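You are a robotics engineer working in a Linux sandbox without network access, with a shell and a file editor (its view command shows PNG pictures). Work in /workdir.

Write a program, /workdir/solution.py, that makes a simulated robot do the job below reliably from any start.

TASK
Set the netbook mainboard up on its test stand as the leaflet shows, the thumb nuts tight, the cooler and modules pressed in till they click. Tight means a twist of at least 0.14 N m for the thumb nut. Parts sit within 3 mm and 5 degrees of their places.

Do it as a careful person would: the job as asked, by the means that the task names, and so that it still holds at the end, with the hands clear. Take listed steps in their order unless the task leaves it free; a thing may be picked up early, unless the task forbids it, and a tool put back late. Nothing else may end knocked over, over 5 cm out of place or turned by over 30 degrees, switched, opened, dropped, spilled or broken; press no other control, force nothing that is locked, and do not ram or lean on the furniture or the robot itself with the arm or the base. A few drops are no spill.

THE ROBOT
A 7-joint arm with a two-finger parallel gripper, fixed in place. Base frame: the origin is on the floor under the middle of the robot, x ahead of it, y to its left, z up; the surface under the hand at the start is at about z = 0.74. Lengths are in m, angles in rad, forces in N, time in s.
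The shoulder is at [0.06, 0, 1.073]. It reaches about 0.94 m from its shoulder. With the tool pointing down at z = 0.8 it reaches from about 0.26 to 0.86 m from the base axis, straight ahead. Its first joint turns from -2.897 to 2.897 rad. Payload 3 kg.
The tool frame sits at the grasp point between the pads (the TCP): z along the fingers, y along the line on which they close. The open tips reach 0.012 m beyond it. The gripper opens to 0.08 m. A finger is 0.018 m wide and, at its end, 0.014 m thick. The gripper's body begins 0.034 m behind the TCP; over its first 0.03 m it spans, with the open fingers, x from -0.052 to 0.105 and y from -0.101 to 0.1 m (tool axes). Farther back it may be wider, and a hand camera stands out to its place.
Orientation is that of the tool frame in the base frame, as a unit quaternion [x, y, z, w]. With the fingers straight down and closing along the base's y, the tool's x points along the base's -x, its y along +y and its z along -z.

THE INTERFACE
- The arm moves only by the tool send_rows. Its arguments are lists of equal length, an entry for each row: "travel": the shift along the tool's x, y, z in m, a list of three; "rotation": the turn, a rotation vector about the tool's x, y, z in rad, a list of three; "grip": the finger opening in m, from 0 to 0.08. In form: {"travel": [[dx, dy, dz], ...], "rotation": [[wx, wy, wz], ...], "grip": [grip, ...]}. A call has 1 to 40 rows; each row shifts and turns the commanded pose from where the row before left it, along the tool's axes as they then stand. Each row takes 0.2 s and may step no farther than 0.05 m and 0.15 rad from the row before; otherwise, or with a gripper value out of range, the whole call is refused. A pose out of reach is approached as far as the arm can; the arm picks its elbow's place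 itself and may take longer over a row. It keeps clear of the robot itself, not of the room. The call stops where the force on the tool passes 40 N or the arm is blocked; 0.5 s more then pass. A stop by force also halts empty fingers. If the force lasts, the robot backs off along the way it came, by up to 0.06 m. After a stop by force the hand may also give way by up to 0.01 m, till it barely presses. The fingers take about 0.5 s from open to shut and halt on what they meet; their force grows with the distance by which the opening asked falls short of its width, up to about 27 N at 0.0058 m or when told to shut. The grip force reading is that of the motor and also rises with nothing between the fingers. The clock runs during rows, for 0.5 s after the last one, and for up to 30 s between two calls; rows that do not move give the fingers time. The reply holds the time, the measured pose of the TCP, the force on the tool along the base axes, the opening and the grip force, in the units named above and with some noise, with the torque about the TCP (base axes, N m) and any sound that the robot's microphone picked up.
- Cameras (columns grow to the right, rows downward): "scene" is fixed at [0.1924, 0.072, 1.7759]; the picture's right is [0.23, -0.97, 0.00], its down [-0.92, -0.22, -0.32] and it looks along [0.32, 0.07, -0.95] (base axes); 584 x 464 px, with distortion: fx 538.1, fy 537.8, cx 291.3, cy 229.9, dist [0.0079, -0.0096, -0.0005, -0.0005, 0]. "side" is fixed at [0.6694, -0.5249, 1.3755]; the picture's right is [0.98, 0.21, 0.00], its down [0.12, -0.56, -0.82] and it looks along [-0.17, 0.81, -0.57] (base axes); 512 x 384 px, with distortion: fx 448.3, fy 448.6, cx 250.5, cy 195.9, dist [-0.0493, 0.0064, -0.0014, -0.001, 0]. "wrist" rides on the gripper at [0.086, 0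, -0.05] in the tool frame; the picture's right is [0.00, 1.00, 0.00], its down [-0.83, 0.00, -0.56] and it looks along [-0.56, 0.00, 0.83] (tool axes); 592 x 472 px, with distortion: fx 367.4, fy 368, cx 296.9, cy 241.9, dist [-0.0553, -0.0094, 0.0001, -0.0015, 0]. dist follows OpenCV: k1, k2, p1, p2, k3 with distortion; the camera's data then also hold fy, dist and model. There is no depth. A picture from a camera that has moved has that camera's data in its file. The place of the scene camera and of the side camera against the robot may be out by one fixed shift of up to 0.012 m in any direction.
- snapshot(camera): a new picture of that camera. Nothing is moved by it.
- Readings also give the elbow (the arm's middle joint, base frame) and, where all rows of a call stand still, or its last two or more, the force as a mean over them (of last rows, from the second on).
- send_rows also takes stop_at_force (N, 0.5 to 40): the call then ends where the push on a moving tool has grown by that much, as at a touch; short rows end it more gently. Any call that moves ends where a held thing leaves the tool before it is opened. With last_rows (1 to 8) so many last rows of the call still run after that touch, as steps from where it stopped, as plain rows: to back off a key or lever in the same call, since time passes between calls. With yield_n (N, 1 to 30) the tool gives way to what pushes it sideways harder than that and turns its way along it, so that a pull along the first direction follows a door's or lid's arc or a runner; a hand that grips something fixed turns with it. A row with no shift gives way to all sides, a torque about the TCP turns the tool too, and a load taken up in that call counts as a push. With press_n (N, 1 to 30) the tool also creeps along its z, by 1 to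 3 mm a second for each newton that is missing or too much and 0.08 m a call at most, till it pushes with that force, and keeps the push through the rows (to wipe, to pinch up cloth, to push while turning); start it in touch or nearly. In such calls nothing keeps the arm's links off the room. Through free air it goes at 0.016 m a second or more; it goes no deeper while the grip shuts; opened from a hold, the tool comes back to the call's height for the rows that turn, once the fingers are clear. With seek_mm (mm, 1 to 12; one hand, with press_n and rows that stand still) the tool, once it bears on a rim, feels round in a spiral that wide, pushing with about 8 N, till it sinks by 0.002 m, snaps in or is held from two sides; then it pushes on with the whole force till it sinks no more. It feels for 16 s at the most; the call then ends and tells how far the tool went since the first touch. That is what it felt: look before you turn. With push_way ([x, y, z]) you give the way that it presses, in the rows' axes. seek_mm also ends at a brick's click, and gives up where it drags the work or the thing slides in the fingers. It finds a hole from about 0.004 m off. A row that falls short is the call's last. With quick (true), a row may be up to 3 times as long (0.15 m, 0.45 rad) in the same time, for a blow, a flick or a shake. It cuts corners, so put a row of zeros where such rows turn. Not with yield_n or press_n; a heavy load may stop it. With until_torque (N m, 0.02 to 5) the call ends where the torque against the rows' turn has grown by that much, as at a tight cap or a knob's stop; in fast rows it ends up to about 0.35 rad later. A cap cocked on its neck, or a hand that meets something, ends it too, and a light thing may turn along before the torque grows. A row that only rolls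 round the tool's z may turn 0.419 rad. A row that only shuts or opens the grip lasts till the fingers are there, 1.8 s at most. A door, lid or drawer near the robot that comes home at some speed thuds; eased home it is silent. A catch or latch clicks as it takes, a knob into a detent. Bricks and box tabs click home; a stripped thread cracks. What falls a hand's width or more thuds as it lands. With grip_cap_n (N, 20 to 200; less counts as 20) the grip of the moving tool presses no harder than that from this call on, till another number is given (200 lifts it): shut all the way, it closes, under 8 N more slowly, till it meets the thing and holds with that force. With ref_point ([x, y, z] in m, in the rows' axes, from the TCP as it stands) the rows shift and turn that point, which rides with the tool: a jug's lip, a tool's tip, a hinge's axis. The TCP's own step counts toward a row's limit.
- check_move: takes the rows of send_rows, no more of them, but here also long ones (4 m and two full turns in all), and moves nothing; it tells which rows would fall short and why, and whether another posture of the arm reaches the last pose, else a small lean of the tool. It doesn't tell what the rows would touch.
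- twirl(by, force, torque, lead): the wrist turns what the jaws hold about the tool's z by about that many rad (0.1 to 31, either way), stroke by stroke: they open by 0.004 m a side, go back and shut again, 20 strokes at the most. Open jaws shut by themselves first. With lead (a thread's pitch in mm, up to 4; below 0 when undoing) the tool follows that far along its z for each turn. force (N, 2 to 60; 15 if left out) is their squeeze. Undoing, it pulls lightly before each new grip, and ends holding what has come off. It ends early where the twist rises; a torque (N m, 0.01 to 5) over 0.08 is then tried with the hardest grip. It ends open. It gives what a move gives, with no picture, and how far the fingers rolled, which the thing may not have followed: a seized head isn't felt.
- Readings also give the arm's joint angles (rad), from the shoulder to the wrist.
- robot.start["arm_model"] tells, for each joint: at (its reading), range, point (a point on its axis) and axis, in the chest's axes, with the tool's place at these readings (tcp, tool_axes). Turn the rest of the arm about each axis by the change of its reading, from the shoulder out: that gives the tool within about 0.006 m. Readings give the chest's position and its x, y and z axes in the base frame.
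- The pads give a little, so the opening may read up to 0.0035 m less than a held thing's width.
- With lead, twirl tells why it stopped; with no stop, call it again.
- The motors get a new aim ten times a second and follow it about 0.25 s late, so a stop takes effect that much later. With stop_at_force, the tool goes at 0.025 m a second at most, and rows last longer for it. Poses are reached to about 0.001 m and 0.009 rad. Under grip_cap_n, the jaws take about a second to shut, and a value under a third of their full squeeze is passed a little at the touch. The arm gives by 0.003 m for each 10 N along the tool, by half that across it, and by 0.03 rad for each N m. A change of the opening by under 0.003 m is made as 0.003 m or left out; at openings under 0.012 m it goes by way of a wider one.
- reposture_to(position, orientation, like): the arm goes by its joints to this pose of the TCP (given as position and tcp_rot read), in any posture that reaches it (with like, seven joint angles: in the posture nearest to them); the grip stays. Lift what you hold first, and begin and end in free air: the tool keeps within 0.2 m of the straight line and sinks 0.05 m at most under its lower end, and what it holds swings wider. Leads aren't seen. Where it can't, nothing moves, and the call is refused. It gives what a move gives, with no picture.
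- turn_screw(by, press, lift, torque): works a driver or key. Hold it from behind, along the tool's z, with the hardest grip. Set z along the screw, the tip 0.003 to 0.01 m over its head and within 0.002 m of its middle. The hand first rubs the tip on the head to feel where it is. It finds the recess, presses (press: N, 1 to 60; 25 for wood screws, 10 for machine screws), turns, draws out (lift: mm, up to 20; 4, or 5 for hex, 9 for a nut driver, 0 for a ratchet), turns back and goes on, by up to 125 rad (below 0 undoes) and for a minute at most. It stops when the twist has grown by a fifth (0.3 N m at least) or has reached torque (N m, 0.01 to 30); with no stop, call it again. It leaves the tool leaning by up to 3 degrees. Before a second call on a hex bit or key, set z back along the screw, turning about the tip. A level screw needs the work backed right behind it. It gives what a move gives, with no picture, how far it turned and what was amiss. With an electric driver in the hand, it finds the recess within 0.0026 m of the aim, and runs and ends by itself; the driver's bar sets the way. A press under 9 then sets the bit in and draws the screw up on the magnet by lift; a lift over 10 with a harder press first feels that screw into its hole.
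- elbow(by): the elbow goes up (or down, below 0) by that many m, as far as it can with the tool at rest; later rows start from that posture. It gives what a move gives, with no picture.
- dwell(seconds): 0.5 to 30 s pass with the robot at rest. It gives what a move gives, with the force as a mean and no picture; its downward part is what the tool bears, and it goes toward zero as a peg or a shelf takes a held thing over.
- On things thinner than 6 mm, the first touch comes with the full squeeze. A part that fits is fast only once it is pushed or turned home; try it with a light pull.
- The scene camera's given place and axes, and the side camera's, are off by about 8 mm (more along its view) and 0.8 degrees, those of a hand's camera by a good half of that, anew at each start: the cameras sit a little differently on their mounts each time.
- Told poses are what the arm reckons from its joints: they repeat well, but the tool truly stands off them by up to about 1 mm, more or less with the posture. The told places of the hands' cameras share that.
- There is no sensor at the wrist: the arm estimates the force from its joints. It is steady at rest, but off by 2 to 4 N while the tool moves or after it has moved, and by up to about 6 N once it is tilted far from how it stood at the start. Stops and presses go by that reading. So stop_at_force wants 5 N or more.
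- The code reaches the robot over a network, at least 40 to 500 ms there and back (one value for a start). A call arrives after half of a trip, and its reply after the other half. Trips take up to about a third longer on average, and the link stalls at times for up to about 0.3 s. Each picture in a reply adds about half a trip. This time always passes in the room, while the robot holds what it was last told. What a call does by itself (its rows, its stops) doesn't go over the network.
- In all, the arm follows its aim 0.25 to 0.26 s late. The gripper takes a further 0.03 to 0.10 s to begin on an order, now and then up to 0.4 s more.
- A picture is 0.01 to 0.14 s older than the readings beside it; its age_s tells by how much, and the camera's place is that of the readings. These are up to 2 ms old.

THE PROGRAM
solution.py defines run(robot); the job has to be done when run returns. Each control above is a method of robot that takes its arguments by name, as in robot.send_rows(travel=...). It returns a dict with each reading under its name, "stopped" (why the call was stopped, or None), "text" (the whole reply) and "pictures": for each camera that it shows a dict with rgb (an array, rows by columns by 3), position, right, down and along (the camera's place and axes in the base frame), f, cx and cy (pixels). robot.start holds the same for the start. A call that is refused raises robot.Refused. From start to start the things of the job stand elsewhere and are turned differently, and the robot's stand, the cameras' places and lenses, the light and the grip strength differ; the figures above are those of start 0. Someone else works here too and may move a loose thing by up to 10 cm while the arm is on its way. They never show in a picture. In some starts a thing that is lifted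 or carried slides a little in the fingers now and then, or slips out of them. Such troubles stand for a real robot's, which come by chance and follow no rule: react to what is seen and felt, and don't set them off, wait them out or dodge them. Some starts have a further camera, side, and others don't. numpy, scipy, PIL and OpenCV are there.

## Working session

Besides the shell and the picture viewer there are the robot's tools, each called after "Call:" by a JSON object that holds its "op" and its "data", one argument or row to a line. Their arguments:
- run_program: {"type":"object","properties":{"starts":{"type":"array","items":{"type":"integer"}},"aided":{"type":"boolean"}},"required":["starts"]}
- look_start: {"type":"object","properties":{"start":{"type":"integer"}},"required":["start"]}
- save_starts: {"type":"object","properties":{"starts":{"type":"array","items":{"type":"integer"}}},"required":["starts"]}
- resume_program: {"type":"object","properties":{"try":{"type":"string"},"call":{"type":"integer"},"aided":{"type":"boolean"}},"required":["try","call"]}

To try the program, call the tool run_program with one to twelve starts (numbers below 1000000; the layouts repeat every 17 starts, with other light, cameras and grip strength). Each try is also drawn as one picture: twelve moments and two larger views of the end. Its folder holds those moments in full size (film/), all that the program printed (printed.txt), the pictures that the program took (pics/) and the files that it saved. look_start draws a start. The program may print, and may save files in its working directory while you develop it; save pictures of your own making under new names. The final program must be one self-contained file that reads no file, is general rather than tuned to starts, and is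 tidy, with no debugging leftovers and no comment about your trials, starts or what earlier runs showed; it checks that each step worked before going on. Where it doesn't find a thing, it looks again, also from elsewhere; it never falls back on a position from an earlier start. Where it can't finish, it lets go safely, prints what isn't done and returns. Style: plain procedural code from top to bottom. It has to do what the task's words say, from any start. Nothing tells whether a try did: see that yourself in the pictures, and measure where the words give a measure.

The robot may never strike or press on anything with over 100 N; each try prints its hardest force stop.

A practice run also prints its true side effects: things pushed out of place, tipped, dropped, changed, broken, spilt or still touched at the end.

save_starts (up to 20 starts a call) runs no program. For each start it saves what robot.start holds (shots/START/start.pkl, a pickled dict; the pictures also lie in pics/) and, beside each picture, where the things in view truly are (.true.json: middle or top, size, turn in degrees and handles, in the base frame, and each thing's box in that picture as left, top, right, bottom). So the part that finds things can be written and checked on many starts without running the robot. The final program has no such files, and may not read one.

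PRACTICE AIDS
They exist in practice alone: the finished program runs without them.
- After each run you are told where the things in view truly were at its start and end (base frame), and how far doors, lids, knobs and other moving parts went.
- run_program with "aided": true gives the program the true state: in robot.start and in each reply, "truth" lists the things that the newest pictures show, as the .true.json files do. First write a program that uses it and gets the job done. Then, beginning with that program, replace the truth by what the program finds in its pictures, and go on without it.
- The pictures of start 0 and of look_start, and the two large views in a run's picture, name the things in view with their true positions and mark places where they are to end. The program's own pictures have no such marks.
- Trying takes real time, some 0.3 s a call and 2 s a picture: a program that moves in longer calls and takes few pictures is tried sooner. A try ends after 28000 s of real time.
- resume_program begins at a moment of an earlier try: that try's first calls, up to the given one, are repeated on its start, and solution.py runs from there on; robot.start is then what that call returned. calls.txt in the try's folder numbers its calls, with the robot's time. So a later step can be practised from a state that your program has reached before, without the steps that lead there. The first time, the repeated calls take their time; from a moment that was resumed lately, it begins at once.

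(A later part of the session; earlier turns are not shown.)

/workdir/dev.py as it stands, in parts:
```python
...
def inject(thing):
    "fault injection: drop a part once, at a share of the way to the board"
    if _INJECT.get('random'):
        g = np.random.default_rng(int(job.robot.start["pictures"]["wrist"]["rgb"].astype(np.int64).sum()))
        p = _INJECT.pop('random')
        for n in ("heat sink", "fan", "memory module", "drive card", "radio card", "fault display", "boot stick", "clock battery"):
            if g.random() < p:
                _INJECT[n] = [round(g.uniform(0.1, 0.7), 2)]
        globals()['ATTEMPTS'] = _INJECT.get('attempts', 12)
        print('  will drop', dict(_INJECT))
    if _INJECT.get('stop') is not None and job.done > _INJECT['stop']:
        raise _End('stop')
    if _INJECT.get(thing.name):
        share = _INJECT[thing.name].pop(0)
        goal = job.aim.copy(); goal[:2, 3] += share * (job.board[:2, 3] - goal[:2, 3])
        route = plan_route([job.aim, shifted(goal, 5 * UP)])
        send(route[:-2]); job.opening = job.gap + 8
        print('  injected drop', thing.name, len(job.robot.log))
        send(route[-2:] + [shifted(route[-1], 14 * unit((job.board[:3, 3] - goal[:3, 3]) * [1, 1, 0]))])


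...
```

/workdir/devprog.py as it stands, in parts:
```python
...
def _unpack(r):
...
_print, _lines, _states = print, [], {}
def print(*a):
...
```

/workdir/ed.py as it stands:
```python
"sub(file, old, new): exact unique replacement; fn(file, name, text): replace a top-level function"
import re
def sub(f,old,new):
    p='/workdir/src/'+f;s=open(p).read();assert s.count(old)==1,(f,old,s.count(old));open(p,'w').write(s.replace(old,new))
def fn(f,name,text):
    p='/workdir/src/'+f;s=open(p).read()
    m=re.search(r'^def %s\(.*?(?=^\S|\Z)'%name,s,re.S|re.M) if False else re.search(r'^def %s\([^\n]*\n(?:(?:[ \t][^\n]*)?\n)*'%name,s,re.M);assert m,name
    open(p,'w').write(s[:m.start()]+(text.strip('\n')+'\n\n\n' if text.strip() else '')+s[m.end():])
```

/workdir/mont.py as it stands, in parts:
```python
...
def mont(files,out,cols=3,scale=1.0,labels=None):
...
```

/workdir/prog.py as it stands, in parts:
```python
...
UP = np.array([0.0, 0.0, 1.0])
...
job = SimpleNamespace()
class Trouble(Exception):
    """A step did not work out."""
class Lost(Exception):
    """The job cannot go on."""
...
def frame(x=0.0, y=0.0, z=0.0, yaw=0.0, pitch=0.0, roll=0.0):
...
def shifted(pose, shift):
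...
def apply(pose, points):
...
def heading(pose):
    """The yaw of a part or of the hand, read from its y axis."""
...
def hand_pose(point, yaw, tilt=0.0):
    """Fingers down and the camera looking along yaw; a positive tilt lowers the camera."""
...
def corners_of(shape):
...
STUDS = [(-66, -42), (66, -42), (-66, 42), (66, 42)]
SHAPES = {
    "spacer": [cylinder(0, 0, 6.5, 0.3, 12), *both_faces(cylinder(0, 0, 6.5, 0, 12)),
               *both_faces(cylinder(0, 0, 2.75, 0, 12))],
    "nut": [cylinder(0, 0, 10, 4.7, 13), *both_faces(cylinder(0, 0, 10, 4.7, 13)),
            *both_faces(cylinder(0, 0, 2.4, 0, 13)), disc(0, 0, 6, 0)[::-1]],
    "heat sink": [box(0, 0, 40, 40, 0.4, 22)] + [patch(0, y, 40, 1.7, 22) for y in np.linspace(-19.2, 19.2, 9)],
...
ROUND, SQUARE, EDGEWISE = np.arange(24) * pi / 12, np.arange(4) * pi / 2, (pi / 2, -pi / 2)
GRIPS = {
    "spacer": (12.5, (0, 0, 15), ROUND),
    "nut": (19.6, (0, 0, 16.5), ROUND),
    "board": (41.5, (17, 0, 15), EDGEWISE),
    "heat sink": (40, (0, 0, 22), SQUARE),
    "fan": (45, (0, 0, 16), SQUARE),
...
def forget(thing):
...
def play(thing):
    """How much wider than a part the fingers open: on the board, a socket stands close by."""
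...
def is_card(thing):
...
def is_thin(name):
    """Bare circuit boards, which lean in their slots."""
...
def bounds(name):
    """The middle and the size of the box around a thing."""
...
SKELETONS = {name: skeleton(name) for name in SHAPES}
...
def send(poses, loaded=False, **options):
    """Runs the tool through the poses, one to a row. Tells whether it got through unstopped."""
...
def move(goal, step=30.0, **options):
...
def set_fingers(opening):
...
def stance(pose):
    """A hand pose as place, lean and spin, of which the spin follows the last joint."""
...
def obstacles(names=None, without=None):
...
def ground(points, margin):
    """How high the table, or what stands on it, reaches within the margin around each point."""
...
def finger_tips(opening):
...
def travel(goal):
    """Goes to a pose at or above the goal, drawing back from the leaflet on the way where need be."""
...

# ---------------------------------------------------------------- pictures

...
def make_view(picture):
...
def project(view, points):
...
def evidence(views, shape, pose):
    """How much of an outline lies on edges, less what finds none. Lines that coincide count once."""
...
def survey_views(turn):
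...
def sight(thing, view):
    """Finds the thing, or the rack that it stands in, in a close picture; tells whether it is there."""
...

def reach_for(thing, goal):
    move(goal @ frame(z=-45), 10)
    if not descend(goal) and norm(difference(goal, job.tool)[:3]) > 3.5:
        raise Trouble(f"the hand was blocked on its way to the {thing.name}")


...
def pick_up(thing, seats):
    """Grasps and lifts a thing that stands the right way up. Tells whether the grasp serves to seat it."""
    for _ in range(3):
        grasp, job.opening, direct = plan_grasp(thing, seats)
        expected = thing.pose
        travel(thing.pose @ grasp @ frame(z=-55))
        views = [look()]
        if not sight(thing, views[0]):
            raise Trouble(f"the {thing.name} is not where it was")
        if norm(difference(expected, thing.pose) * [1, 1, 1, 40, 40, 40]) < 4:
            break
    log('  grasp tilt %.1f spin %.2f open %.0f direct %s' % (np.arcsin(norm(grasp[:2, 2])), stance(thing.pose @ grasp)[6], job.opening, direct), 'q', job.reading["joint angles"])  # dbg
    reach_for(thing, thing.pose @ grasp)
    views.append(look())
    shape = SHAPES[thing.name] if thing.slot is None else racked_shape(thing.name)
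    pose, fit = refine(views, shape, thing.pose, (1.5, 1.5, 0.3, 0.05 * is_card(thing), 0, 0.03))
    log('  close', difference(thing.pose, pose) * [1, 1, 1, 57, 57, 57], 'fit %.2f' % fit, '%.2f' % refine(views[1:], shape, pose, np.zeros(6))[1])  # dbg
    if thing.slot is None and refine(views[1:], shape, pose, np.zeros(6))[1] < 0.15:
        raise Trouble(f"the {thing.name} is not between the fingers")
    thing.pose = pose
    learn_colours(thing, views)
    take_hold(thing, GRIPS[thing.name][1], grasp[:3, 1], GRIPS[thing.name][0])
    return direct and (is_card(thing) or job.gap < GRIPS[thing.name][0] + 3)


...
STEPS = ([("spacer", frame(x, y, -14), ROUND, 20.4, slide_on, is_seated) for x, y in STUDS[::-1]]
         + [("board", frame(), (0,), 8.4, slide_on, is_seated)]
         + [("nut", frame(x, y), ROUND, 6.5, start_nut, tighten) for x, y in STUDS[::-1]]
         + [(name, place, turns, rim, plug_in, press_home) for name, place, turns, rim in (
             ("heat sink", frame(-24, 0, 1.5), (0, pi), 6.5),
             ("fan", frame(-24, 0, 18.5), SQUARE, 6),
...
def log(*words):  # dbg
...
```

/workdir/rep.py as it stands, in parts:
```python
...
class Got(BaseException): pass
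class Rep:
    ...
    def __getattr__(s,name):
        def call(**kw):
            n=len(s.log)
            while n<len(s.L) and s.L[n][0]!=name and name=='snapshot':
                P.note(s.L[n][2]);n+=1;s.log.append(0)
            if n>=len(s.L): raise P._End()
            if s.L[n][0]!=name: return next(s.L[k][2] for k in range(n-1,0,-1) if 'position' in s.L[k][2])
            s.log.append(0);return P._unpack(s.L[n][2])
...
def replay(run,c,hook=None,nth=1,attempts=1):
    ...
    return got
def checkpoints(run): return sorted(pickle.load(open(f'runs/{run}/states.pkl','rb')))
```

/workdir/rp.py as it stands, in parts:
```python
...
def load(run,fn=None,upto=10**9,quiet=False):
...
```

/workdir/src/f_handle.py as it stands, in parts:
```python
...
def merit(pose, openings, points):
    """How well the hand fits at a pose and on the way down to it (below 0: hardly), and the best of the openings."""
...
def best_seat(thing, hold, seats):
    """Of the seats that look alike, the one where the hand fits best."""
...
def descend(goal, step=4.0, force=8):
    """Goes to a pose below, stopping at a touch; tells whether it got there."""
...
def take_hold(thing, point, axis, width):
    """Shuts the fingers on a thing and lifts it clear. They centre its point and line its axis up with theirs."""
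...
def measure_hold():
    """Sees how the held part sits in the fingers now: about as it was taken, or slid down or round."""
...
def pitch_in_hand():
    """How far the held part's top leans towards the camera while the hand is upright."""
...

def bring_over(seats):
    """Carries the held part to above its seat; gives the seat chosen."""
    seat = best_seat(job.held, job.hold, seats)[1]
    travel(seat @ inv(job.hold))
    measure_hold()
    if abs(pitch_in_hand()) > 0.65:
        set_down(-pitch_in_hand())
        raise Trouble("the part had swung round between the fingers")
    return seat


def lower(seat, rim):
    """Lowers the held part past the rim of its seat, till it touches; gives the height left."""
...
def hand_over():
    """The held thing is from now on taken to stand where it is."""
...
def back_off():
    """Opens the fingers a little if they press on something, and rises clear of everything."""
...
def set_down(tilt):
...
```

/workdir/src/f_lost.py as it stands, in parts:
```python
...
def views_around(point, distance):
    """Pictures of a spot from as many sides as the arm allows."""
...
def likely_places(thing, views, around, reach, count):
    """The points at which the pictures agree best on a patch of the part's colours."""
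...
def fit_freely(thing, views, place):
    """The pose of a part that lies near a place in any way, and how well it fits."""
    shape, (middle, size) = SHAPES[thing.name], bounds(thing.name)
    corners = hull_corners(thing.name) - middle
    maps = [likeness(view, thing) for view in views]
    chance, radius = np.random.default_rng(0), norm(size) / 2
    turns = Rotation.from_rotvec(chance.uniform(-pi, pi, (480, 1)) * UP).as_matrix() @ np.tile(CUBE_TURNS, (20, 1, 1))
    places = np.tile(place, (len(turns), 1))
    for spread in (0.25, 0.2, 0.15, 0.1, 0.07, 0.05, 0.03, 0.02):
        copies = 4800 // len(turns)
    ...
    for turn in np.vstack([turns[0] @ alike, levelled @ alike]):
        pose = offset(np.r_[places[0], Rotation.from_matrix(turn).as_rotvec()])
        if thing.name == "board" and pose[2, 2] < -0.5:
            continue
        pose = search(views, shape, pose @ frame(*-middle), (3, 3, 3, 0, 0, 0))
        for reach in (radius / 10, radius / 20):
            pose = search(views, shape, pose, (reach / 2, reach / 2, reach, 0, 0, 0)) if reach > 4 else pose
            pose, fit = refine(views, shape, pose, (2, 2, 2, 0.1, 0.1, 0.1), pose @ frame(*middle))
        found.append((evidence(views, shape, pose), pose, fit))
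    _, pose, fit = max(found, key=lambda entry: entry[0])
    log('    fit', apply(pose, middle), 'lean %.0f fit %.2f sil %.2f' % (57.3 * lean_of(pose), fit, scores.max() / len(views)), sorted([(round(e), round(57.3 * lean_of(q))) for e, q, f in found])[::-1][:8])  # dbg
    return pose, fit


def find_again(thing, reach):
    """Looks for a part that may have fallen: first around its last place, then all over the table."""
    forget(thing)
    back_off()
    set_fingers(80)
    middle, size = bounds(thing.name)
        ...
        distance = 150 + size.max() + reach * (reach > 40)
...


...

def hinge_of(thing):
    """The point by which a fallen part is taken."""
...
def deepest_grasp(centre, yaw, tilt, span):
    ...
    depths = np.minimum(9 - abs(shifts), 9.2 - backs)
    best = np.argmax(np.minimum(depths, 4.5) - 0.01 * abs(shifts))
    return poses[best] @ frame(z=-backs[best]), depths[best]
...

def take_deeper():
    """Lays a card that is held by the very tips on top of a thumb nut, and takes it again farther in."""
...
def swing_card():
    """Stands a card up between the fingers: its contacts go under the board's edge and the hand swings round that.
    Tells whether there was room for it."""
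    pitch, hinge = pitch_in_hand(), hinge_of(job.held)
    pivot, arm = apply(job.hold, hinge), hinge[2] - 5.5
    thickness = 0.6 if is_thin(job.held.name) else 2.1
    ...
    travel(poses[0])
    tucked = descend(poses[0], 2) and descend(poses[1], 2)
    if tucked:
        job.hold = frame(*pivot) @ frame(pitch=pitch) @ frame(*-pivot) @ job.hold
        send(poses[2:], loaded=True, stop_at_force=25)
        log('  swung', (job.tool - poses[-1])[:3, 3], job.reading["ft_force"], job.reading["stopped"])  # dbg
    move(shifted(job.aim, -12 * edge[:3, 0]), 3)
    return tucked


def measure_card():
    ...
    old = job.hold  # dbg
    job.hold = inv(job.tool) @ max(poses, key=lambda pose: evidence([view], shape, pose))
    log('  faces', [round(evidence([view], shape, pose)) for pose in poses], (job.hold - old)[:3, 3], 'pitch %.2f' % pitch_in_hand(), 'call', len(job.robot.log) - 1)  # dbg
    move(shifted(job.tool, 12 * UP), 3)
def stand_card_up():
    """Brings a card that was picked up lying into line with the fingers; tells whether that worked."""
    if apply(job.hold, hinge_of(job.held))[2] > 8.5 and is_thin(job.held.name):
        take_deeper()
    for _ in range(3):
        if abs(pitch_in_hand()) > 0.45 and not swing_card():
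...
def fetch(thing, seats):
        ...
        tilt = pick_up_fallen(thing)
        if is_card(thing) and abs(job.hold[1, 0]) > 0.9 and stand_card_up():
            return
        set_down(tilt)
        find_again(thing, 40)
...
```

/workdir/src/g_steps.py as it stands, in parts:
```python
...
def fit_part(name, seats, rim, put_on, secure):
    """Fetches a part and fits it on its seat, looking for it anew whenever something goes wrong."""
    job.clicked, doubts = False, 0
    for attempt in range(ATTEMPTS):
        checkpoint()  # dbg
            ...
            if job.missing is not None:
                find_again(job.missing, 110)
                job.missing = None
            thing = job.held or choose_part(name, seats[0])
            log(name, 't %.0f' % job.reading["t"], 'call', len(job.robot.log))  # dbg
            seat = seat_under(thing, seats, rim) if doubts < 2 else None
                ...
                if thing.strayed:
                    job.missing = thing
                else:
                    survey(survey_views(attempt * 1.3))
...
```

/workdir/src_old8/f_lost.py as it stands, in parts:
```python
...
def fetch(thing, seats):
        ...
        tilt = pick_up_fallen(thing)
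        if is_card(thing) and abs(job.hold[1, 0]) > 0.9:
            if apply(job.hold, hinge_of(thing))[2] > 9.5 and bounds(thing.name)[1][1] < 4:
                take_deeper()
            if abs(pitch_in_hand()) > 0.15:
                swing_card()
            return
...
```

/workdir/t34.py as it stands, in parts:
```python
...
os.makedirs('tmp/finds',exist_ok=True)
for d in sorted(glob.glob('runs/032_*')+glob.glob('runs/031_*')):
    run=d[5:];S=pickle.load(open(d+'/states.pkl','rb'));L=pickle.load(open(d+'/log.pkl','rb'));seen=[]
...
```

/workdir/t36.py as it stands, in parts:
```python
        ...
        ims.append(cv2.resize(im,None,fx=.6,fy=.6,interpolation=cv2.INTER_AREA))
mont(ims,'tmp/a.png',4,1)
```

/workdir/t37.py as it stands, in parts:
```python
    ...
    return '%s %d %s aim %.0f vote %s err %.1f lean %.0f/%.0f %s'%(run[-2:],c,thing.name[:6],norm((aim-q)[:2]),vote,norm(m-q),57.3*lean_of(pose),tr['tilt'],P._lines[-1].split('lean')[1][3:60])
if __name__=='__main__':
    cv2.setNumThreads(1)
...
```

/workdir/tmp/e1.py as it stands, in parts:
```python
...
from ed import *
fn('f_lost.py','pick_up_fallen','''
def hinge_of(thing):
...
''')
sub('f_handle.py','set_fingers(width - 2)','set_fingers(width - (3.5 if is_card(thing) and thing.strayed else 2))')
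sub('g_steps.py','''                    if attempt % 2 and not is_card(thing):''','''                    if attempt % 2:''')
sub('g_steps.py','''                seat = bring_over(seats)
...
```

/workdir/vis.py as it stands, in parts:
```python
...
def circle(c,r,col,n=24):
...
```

```bash
cd /workdir && python3 - <<'E'
from ed import *
sub('f_lost.py','''    """The pose of a part that lies near a place in any way, and how well it fits."""''','''    """How well a part fits near a place, by its edges and its colours, and the pose in which it lies there."""''')
sub('f_lost.py','''        found.append((evidence(views, shape, pose), pose, fit))
''','''        found.append((evidence(views, shape, pose) * (1 + 0.04 * pose[2, 2]), pose, fit))
''')
sub('f_lost.py','''    return pose, fit


def find_again''','''    return fit + scores.max() / len(views), pose


def find_again''')
fn('f_lost.py','find_again','''
def sightings(thing, reach):
    """Poses in which a part may lie, with their fits: first around its last place, then all over the table."""
    middle, size = bounds(thing.name)
    spot = np.r_[apply(thing.pose, middle)[:2], job.table + 10]
    twins = [apply(other.pose, middle) for other in job.things if other.name == thing.name]
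    for around, reach in ((spot, reach), (spot, 220), (job.stand[:3, 3], 480)):
        distance = 150 + size.max() + reach * (reach > 40)
        views = survey_views(0.4) if reach > 400 else views_around(around, distance)
        for place in likely_places(thing, views, around, reach, 1 if reach <= 40 else 3):
            close = views if reach <= 40 else views_around(place, 150 + size.max())
            if len(close) >= 2:
                fit, pose = fit_freely(thing, close, likely_places(thing, close, place, 16, 1)[0])
                if all(norm(twin - apply(pose, middle)) > 6 for twin in twins):
                    yield fit, pose


def find_again(thing, reach):
    """Looks for a part that may have fallen, and takes the first clear sighting or else the best."""
    forget(thing)
    back_off()
    set_fingers(80)
    best, found = 0.5, None
    for fit, pose in sightings(thing, reach):
        if fit > best:
            best, found = fit + 0.03, pose
        if fit > 0.78:
            break
    if found is None:
        raise Lost(f"the {thing.name} could not be found again")
    thing.pose = found @ frame(z=12, roll=pi) if thing.name == "spacer" and found[2, 2] < 0 else found
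    job.things.append(thing)
''')
fn('f_lost.py','hinge_of','''
def nudge(thing):
    """Pushes a part that cannot be grasped where it lies some way towards free room, with the fingers shut."""
    forget(thing)
    body, middle = apply(thing.pose, SKELETONS[thing.name]), apply(thing.pose, bounds(thing.name)[0])
    points, choices = obstacles(), []
    for yaw in ROUND:
        way = frame(yaw=yaw)[:3, 0]
        course = body + np.arange(5, 40, 5)[:, None, None] * way
        worth = -0.1 * np.clip(ground(course, 1) - body[:, 2], 0, 8).max()
        worth -= 0.02 * (ground(course[-1], 16).mean() - job.table)
        for turn, half in zip(SQUARE, (9, 14, 9, 14)):
            start = hand_pose(middle + (((body - middle) @ way).min() - half - 4) * way, yaw + turn)
            tips = apply(start, finger_tips(0)) + np.arange(0, 40, 4)[:, None, None] * way
            start = shifted(start, UP * ((ground(tips, 3) - tips[..., 2]).max() + 0.7))
            bite = body[:, 2].max() - (start[2, 3] - 12.2)
            room = min(merit(shifted(start, distance * way), [0], points)[0] for distance in (0, 20, 40))
            if bite > 0.5 and room > 0:
                choices.append((worth + min(room, 0.4) + 0.1 * min(bite, 5), start, way))
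    job.things.append(thing)
    if choices:
        _, start, way = max(choices, key=lambda choice: choice[0])
        log('  nudge %.2f' % _, start[:3, 3], way, 'call', len(job.robot.log))  # dbg
        set_fingers(0)
        travel(start)
        if descend(start, 3, 6):
            move(shifted(start, 40 * way), 3, stop_at_force=8)
        log('  nudged', (job.tool - start)[:3, 3], job.reading["ft_force"])  # dbg
        thing.pose = shifted(thing.pose, 20 * way)
        find_again(thing, 110)


def hinge_of(thing):
    """The point by which a fallen part is taken."""
    if is_thin(thing.name):
        return UP * (bounds(thing.name)[1][2] - 3)
    return UP * (GRIPS[thing.name][1][2] - 4) if is_card(thing) else bounds(thing.name)[0]
''')
sub('f_lost.py','np.minimum(depths, 4.5) - 0.01 * abs(shifts))','np.minimum(depths, 4.5) - 0.05 * abs(shifts))')
fn('f_lost.py','take_deeper','''
def flat_tilt():
    """The tilt of the hand at which the held card lies flat."""
    return np.sign(pitch_in_hand()) * pi / 2 - pitch_in_hand()


def take_deeper():
    """Lays a card that is held by the very tips on top of a thumb nut, and takes it again farther in.
    Tells whether it could be laid there."""
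    thing, points, choices = job.held, obstacles(), []
    for x, y in STUDS:
        for yaw in heading(job.board) + ROUND[::3]:
            pose = hand_pose((0, 0, 0), yaw, flat_tilt())
            corners = apply(pose @ job.hold, corners_of(SHAPES[thing.name]))
            underside_middle = np.r_[apply(pose @ job.hold, bounds(thing.name)[0] + UP)[:2], corners[:, 2].min()]
            pose = shifted(pose, apply(job.board, (x, y, 13)) - underside_middle)
            grasp = hand_pose(apply(pose @ job.hold, hinge_of(thing)) + 6 * UP, yaw)
            value = min(merit(hand, [job.gap + play(thing)], points)[0] for hand in (pose, grasp))
            value -= ground(apply(pose @ job.hold, SKELETONS[thing.name]), 3).max() > job.board[2, 3] + 14
            choices.append((min(value, 0.8) - 0.05 * abs(stance(grasp)[6] - stance(job.tool)[6]), pose, grasp))
    _, pose, grasp = max(choices, key=lambda choice: choice[0])
    travel(pose)
    descend(shifted(pose, 0.3 * UP), 1.5, 6)
    log('  deeper %.2f' % _, (job.tool - pose)[:3, 3], job.reading["ft_force"], 'call', len(job.robot.log))  # dbg
    if (job.tool - pose)[2, 3] > 3:
        return False
    set_fingers(job.gap + play(hand_over()))
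    descend(grasp, 2)
    take_hold(thing, hinge_of(thing), np.sign(job.hold[1, 0]) * np.array([1, 0, 0]), GRIPS[thing.name][0])
    return True
''')
sub('f_lost.py','''    Tells whether there was room for it."""
    pitch, hinge = pitch_in_hand(), hinge_of(job.held)
''','''    A card turns about the hindmost point at which the pads touch it. Tells whether the swing went through."""
    top = hinge_of(job.held)[2] if job.held.name == "clock battery" else bounds(job.held.name)[1][2]
    spine = np.outer(np.linspace(top, 12, 40), UP)
    pitch, hinge = pitch_in_hand(), spine[np.maximum(abs(apply(job.hold, spine)[:, 0]), 9).argmin()]
''')
sub('f_lost.py','''    tucked = descend(poses[0], 2) and descend(poses[1], 2)
    if tucked:
        job.hold = frame(*pivot) @ frame(pitch=pitch) @ frame(*-pivot) @ job.hold
        send(poses[2:], loaded=True, stop_at_force=25)
        log('  swung', (job.tool - poses[-1])[:3, 3], job.reading["ft_force"], job.reading["stopped"])  # dbg
    move(shifted(job.aim, -12 * edge[:3, 0]), 3)
    return tucked
''','''    swung = descend(poses[0], 2) and descend(poses[1], 2) and send(poses[2:], loaded=True, stop_at_force=35)
    log('  swung', (job.tool - poses[-1])[:3, 3], job.reading["ft_force"], job.reading["stopped"])  # dbg
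    if swung:
        job.hold = frame(*pivot) @ frame(pitch=pitch) @ frame(*-pivot) @ job.hold
    move(shifted(job.aim, -12 * edge[:3, 0]), 3)
    return swung
''')
sub('f_lost.py','''    job.hold = inv(job.tool) @ max(poses, key=lambda pose: evidence([view], shape, pose))
''','''    scores = np.array([evidence([view], shape, pose) for pose in poses])
    job.hold = inv(job.tool) @ poses[np.argmax(scores * [1, 0.95, 0.72, 0.72])]
''')
sub('f_lost.py','''    if apply(job.hold, hinge_of(job.held))[2] > 8.5 and is_thin(job.held.name):
        take_deeper()
''','''    if apply(job.hold, hinge_of(job.held))[2] > 8.5 and is_thin(job.held.name) and not take_deeper():
        return False
''')
sub('f_lost.py','''        if is_card(thing) and abs(job.hold[1, 0]) > 0.9 and stand_card_up():
            return
''','''        if is_card(thing) and abs(job.hold[1, 0]) > 0.9:
            if stand_card_up():
                return
            tilt = flat_tilt()
''')
fn('f_handle.py','bring_over','''
def bring_over(seats):
    """Carries the held part to above its seat; gives the seat chosen."""
    if abs(pitch_in_hand()) < 0.65:
        seat = best_seat(job.held, job.hold, seats)[1]
        travel(seat @ inv(job.hold))
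        measure_hold()
        if abs(pitch_in_hand()) < 0.65:
            return seat
    set_down(-pitch_in_hand())
    raise Trouble("the part had swung round between the fingers")
''')
sub('g_steps.py','job.clicked, doubts = False, 0\n    for','job.clicked, doubts, misses = False, 0, 0\n    for')
sub('g_steps.py','''                find_again(job.missing, 110)
''','''                find_again(job.missing, 110)
                if misses >= 2 and name != "board":
                    nudge(job.missing)
''')
sub('g_steps.py','''                job.clicked, doubts = False, 0
                if not put''','''                job.clicked, doubts, misses = False, 0, 0
                if not put''')
sub('g_steps.py','''                    job.missing = thing
                else:''','''                    job.missing, misses = thing, misses + 1
                else:''')
E
./build; grep -n "fit_freely" src/*.py; grep -h "fit \[" runs/032_start{87,88,89,92,94,97}/out.txt | sed 's/ \[(.*//' | awk '{print $(NF-4),$(NF-2),$NF}' | tr '\n' '|'; python3 - <<'E'
import pickle
L=pickle.load(open('runs/032_start86/log.pkl','rb'))
for t in L[0][2]['truth']:
    if 'foam' in t['name'] or 'rest' in t['name']: print(t)
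E
```

```text
src/f_lost.py:75:def fit_freely(thing, views, place):
src/f_lost.py:119:                fit, pose = fit_freely(thing, close, likely_places(thing, close, place, 16, 1)[0])
173 0.40 0.56|90 0.46 0.47|1 0.29 0.63|13 0.68 0.59|0 0.74 0.68|103 0.45 0.60|91 0.46 0.65|93 0.46 0.72|94 0.44 0.75|153 0.39 0.66|90 0.46 0.69|90 0.58 0.39|91 0.53 0.60|90 0.31 0.30|124 0.46 0.49|128 0.42 0.52|123 0.50 0.48|0 0.38 0.81|1 0.39 0.71|1 0.50 0.77|178 0.44 0.87|177 0.47 0.89|89 0.41 0.88|0 0.51 0.86|2 0.46 0.42|89 0.31 0.45|91 0.24 0.40|88 0.23 0.44|92 0.53 0.47|91 0.54 0.50|91 0.53 0.51|1 0.35 0.72|34 0.47 0.78|25 0.29 0.37|169 0.30 0.37|40 0.31 0.36|5 0.27 0.38|89 0.34 0.88|1 0.54 0.99|2 0.54 0.98|91 0.58 0.42|89 0.57 0.54|38 0.45 0.39|90 0.51 0.49|91 0.51 0.54|69 0.41 0.69|69 0.40 0.68|69 0.41 0.71|69 0.42 0.68|68 0.41 0.70|
```

```bash
cd /workdir && cat > t38.py <<'E'
"colour scores of sight(), new code on old logs"
from rep import *
import glob,zlib,sys
from multiprocessing import Pool
def one(d):
    run=d[5:];S=pickle.load(open(d+'/states.pkl','rb'));out=[];done=set()
    for c in sorted(S):
        st=pickle.loads(zlib.decompress(S[c]))
        if st['done']>10 or st['done']==4 or st['missing'] is not None or st['held'] is not None or st['done'] in done: continue
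        done.add(st['done']);replay(run,c,'reach_for')
        l=[x for x in P._lines if 'colour' in x]
        if l: out.append('%s%s%s'%(STEPS[st['done']][0][0],l[0].split()[-1][1:],'!' if 'not where' in ' '.join(P._lines) else ''))
    old=[l.split()[-1][1:] for l in open(d+'/out.txt') if 'colour' in l]
    return run[-2:]+' '+' '.join(out)+'\n   old '+' '.join(old[:14])
if __name__=='__main__':
    cv2.setNumThreads(1)
    with Pool(2) as p:
        for r in p.imap(one,sorted(glob.glob('runs/032_*'))): pr(r,flush=True)
E
time OMP_NUM_THREADS=1 python3 t38.py; python3 - <<'E'
import pickle
L=pickle.load(open('runs/032_start86/log.pkl','rb'))
print([t for l in L[30:90] for t in l[2].get('truth',[]) if 'holder' in t['name'] or 'foam' in t['name']][:1])
E
```

```text
85 s.73 s.68 s.84 s.91 n.98 n.97 n.00 n.99 h.89 f.66
   old .78 .73 .84 .92 .98 .97 .05 .00 .99 .89 .51 .82
86 s.62 s.66 s.89 s.87 n.97 n.99 n.98 n.01 h.82 f.71
   old .67 .73 .90 .88 .89 .98 .99 .99 .01 .96 .83 .67
87 s.93 s.90 s.77 s.65 n.98 n.00 n.98 n.03 h.88 f.72
   old .93 .90 .78 .65 .98 .00 .98 .03 .89 .63 .81
88 s.75 s.89 s.92 s.93 n.99 n.04 n.99 n.99 h.77 f.67
   old .84 .90 .93 .93 .99 .04 .99 .99 .78 .70 .61
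89 s.88 s.69 s.96 s.88 n.93 n.95 n.00 n.00 h.82 f.66
   old .89 .71 .96 .88 .93 .95 .00 .00 .83 .61 .85
90 s.77 s.97 s.84 s.95 n.02 n.01 n.96 n.02 h.82 f.62
   old .81 .97 .85 .96 .02 .01 .96 .02 .83 .62
91 s.58 s.97 s.87 s.76 n.96 n.95 n.98 n.98 h.69 f.74
   old .66 .98 .88 .76 .96 .95 .95 .98 .98 .93 .98 .92 .70 .73
92 s.95 s.98 s.95 s.76 n.02 n.02 n.95 n.03 h.83 f.63
   old .96 .99 .95 .77 .03 .03 .95 .00 .03 .84 .57 .64 .70 .74
93 s.74 s.86 s.01 s.85 n.99 n.00 n.95 n.99 h.85 f.74
   old .80 .89 .01 .86 .00 .00 .95 .99 .85 .64
94 s.01 s.73 s.98 s.85 n.97 n.98 n.00 n.92 h.78 f.69
   old .01 .79 .99 .85 .97 .96 .98 .00 .92 .97 .60 .80 .59 .73
95 s.90 s.93 s.99 s.80 n.96 n.97 n.04 n.03 h.70 f.71
   old .93 .93 .99 .80 .96 .98 .04 .03 .99 .71 .26 .73 .66 .61
97 s.74 s.87 s.86 s.84 n.96 n.96 n.96 n.99 h.88 f.70
   old .82 .89 .87 .86 .96 .92 .96 .95 .96 .99 .04 .03 .88 .62
[]
real	1m9.983s
user	1m33.663s
sys	0m3.657s
```

```bash
cd /workdir && cat > t39.py <<'E'
"nudge / rescue planning on logged finds"
from rep import *
import sys,time
ims=[]
for a in sys.argv[1:]:
    s,c=a.split(':');run='032_start'+s;c=min(k for k in checkpoints(run) if k>=int(c))
    got=replay(run,c,'fetch');thing=got[0];n=len(job.robot.log)-1
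    while job.robot.L[n][0]!='snapshot': n-=1
    v=make_view(P._unpack(job.robot.L[n][2])['pictures']['wrist']);v.pose=v.told@job.eye
    tr=P.travel;sf=P.set_fingers;P.set_fingers=lambda o:0
    def stop(p): raise Got(p)
    P.travel=stop;im=(255*(v.image/255)**.7).astype(np.uint8)[...,::-1].copy()
    for f,col in ((P.nudge,(0,0,255)),(P.pick_up_fallen,(255,0,255))):
        t=time.time();P._lines.clear()
        try: f(thing);pr(a,'nothing')
        except Got as g:
            p=g.args[0] if f is P.nudge else g.args[0]@frame(z=45);pr(a,P._lines[-1],'%.1fs'%(time.time()-t))
            for q in project(v,apply(p,finger_tips(0 if f is P.nudge else job.opening))): cv2.circle(im,tuple(q.astype(int).tolist()),2,col,-1)
        except Trouble as e: pr(a,e)
    P.travel,P.set_fingers=tr,sf
    u=project(v,thing.pose[:3,3]);ims.append(cv2.getRectSubPix(im,(330,330),tuple(map(float,u))))
mont(ims,'tmp/a.png',4,1,sys.argv[1:])
E
python3 t39.py 90:691 97:1192 94:1235 89:812 91:875 86:735 86:870 97:790
```

```text
90:691   nudge 0.63 [602.8 173.8 753.9] [0.7 0.7 0. ] call 710 0.6s
90:691   rescue lean 102 hand [-0.   0.   0.  -0.2] [-2.  -0.  10.4] [-0. -0. -1.] 35.0 value -2.53 call 710 0.2s
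97:1192   nudge 0.56 [734.2 260.4 762.2] [-0.5 -0.9  0. ] call 1223 0.6s
97:1192 there is no room to grasp the clock batteryTraceback (most recent call last):
  File "/workdir/t39.py", line 7, in <module>
    got=replay(run,c,'fetch');thing=got[0];n=len(job.robot.log)-1
                                    ~~~^^^
IndexError: list index out of range
```

View /workdir/tmp/a.png

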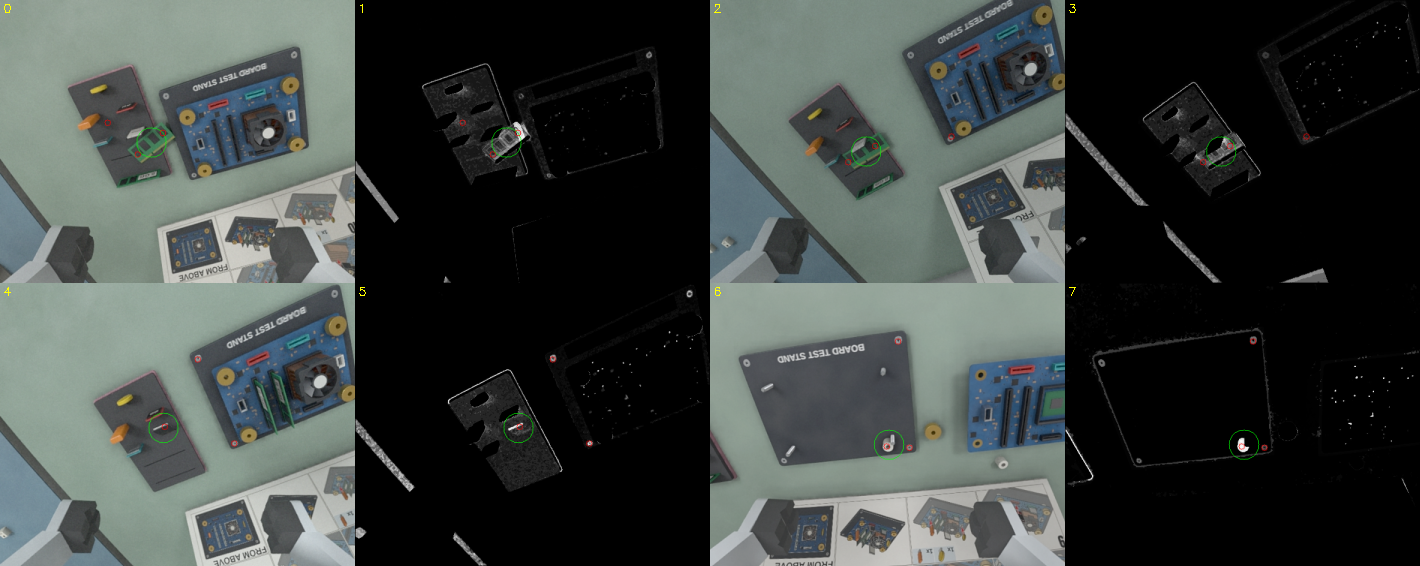

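```bash
cd /workdir && sed -i "s/got=replay(run,c,'fetch');thing/got=replay(run,c,'fetch')\n    if not got: pr(a,'diverged');continue\n    thing/" t39.py && python3 t39.py 90:691 97:1192 89:812 91:875 86:735 86:870 97:790 85:637
```

```text
90:691   nudge 0.63 [602.8 173.8 753.9] [0.7 0.7 0. ] call 710 0.6s
90:691   rescue lean 102 hand [-0.   0.   0.  -0.2] [-2.  -0.  10.4] [-0. -0. -1.] 35.0 value -2.53 call 710 0.2s
97:1192   nudge 0.56 [734.2 260.4 762.2] [-0.5 -0.9  0. ] call 1223 0.7s
97:1192 there is no room to grasp the clock battery
89:812   nudge 0.64 [471.5 421.1 775.4] [-0.7  0.7  0. ] call 840 0.7s
89:812 there is no room to grasp the fault display
91:875   nudge -0.48 [517.2 420.4 789.2] [0.7 0.7 0. ] call 901 0.6s
91:875   rescue lean 114 hand [-0.   0.   0.   0.2] [4.  0.  9.4] [-1.  0.  0.] 72.6 value -0.80 call 901 0.2s
86:735   nudge -0.13 [721.3 101.1 762.9] [-0.7  0.7  0. ] call 758 0.7s
86:735   rescue lean 90 hand [ 0.1 -0.1  0.   0.7] [ 8.   0.  11.3] [-1.  0.  0.] 77.6 value -0.48 call 758 0.2s
86:870 nothing
86:870   rescue lean 90 hand [-0.   0.   0.   0.6] [ 0.  -0.  10.1] [-1.  0.  0.] 27 value -0.12 call 893 0.2s
97:790   nudge 0.07 [685.7 281.6 789.2] [1. 0. 0.] call 815 0.6s
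97:790   rescue lean 91 hand [-0.  -0.   0.   2.2] [-8. -0.  2.] [0. 0. 1.] 35.0 value -1.92 call 815 0.1s
85:637   nudge 0.06 [526.3 195.7 761.2] [0.7 0.7 0. ] call 656 0.7s
85:637   rescue lean 88 hand [-0.  -0.   0.   2.2] [0.  0.  8.4] [0. 0. 1.] 40.0 value -1.89 call 656 0.2s
```

View /workdir/tmp/a.png

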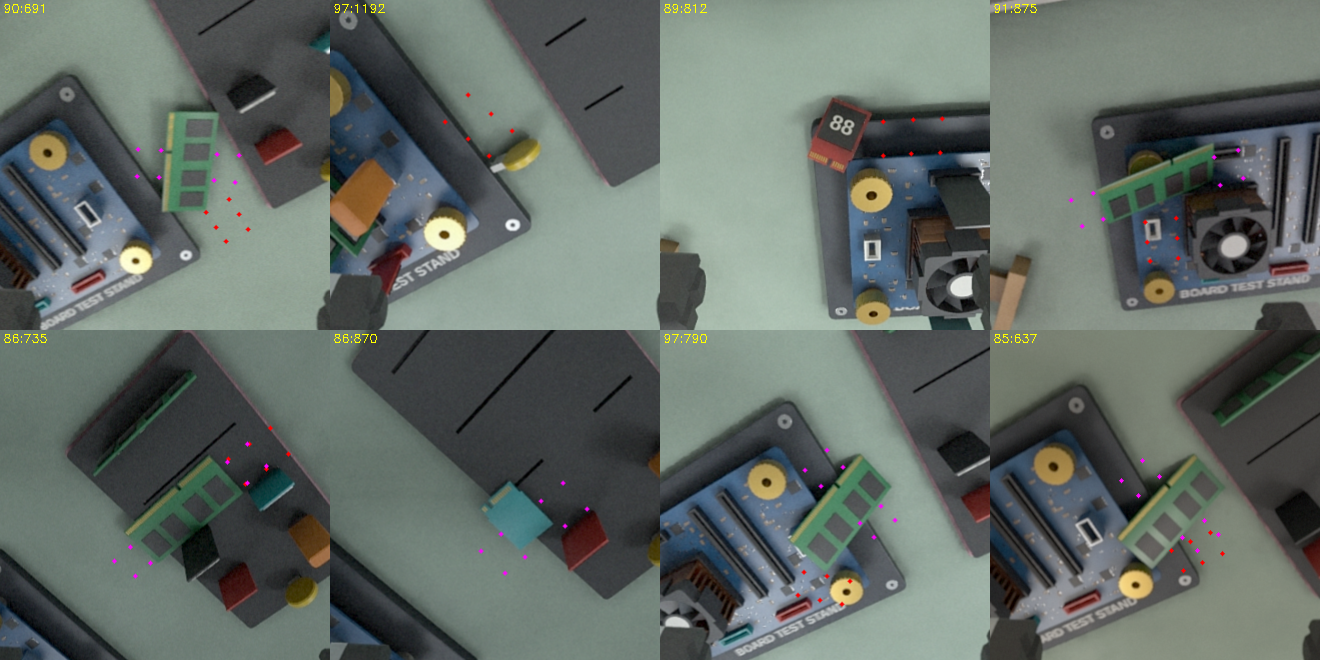

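```bash
cd /workdir && python3 - <<'E'
from ed import *
sub('f_lost.py','.max() + 0.7))','.max() + 0.3))')
sub('f_lost.py','if bite > 0.5 and room > 0:','if bite > -0.5 and room > 0:')
E
sed -i 's/if g.random() < p:/if g.random() < p * (0.3 if n in ("heat sink", "fan", "boot stick") else 1):/' dev.py
INJ="{'random':0.42,'go on':1,'attempts':8}" ./build && grep -n "^_INJECT" solution.py
```

```text
1813:_INJECT = {'random':0.42,'go on':1,'attempts':8}
```

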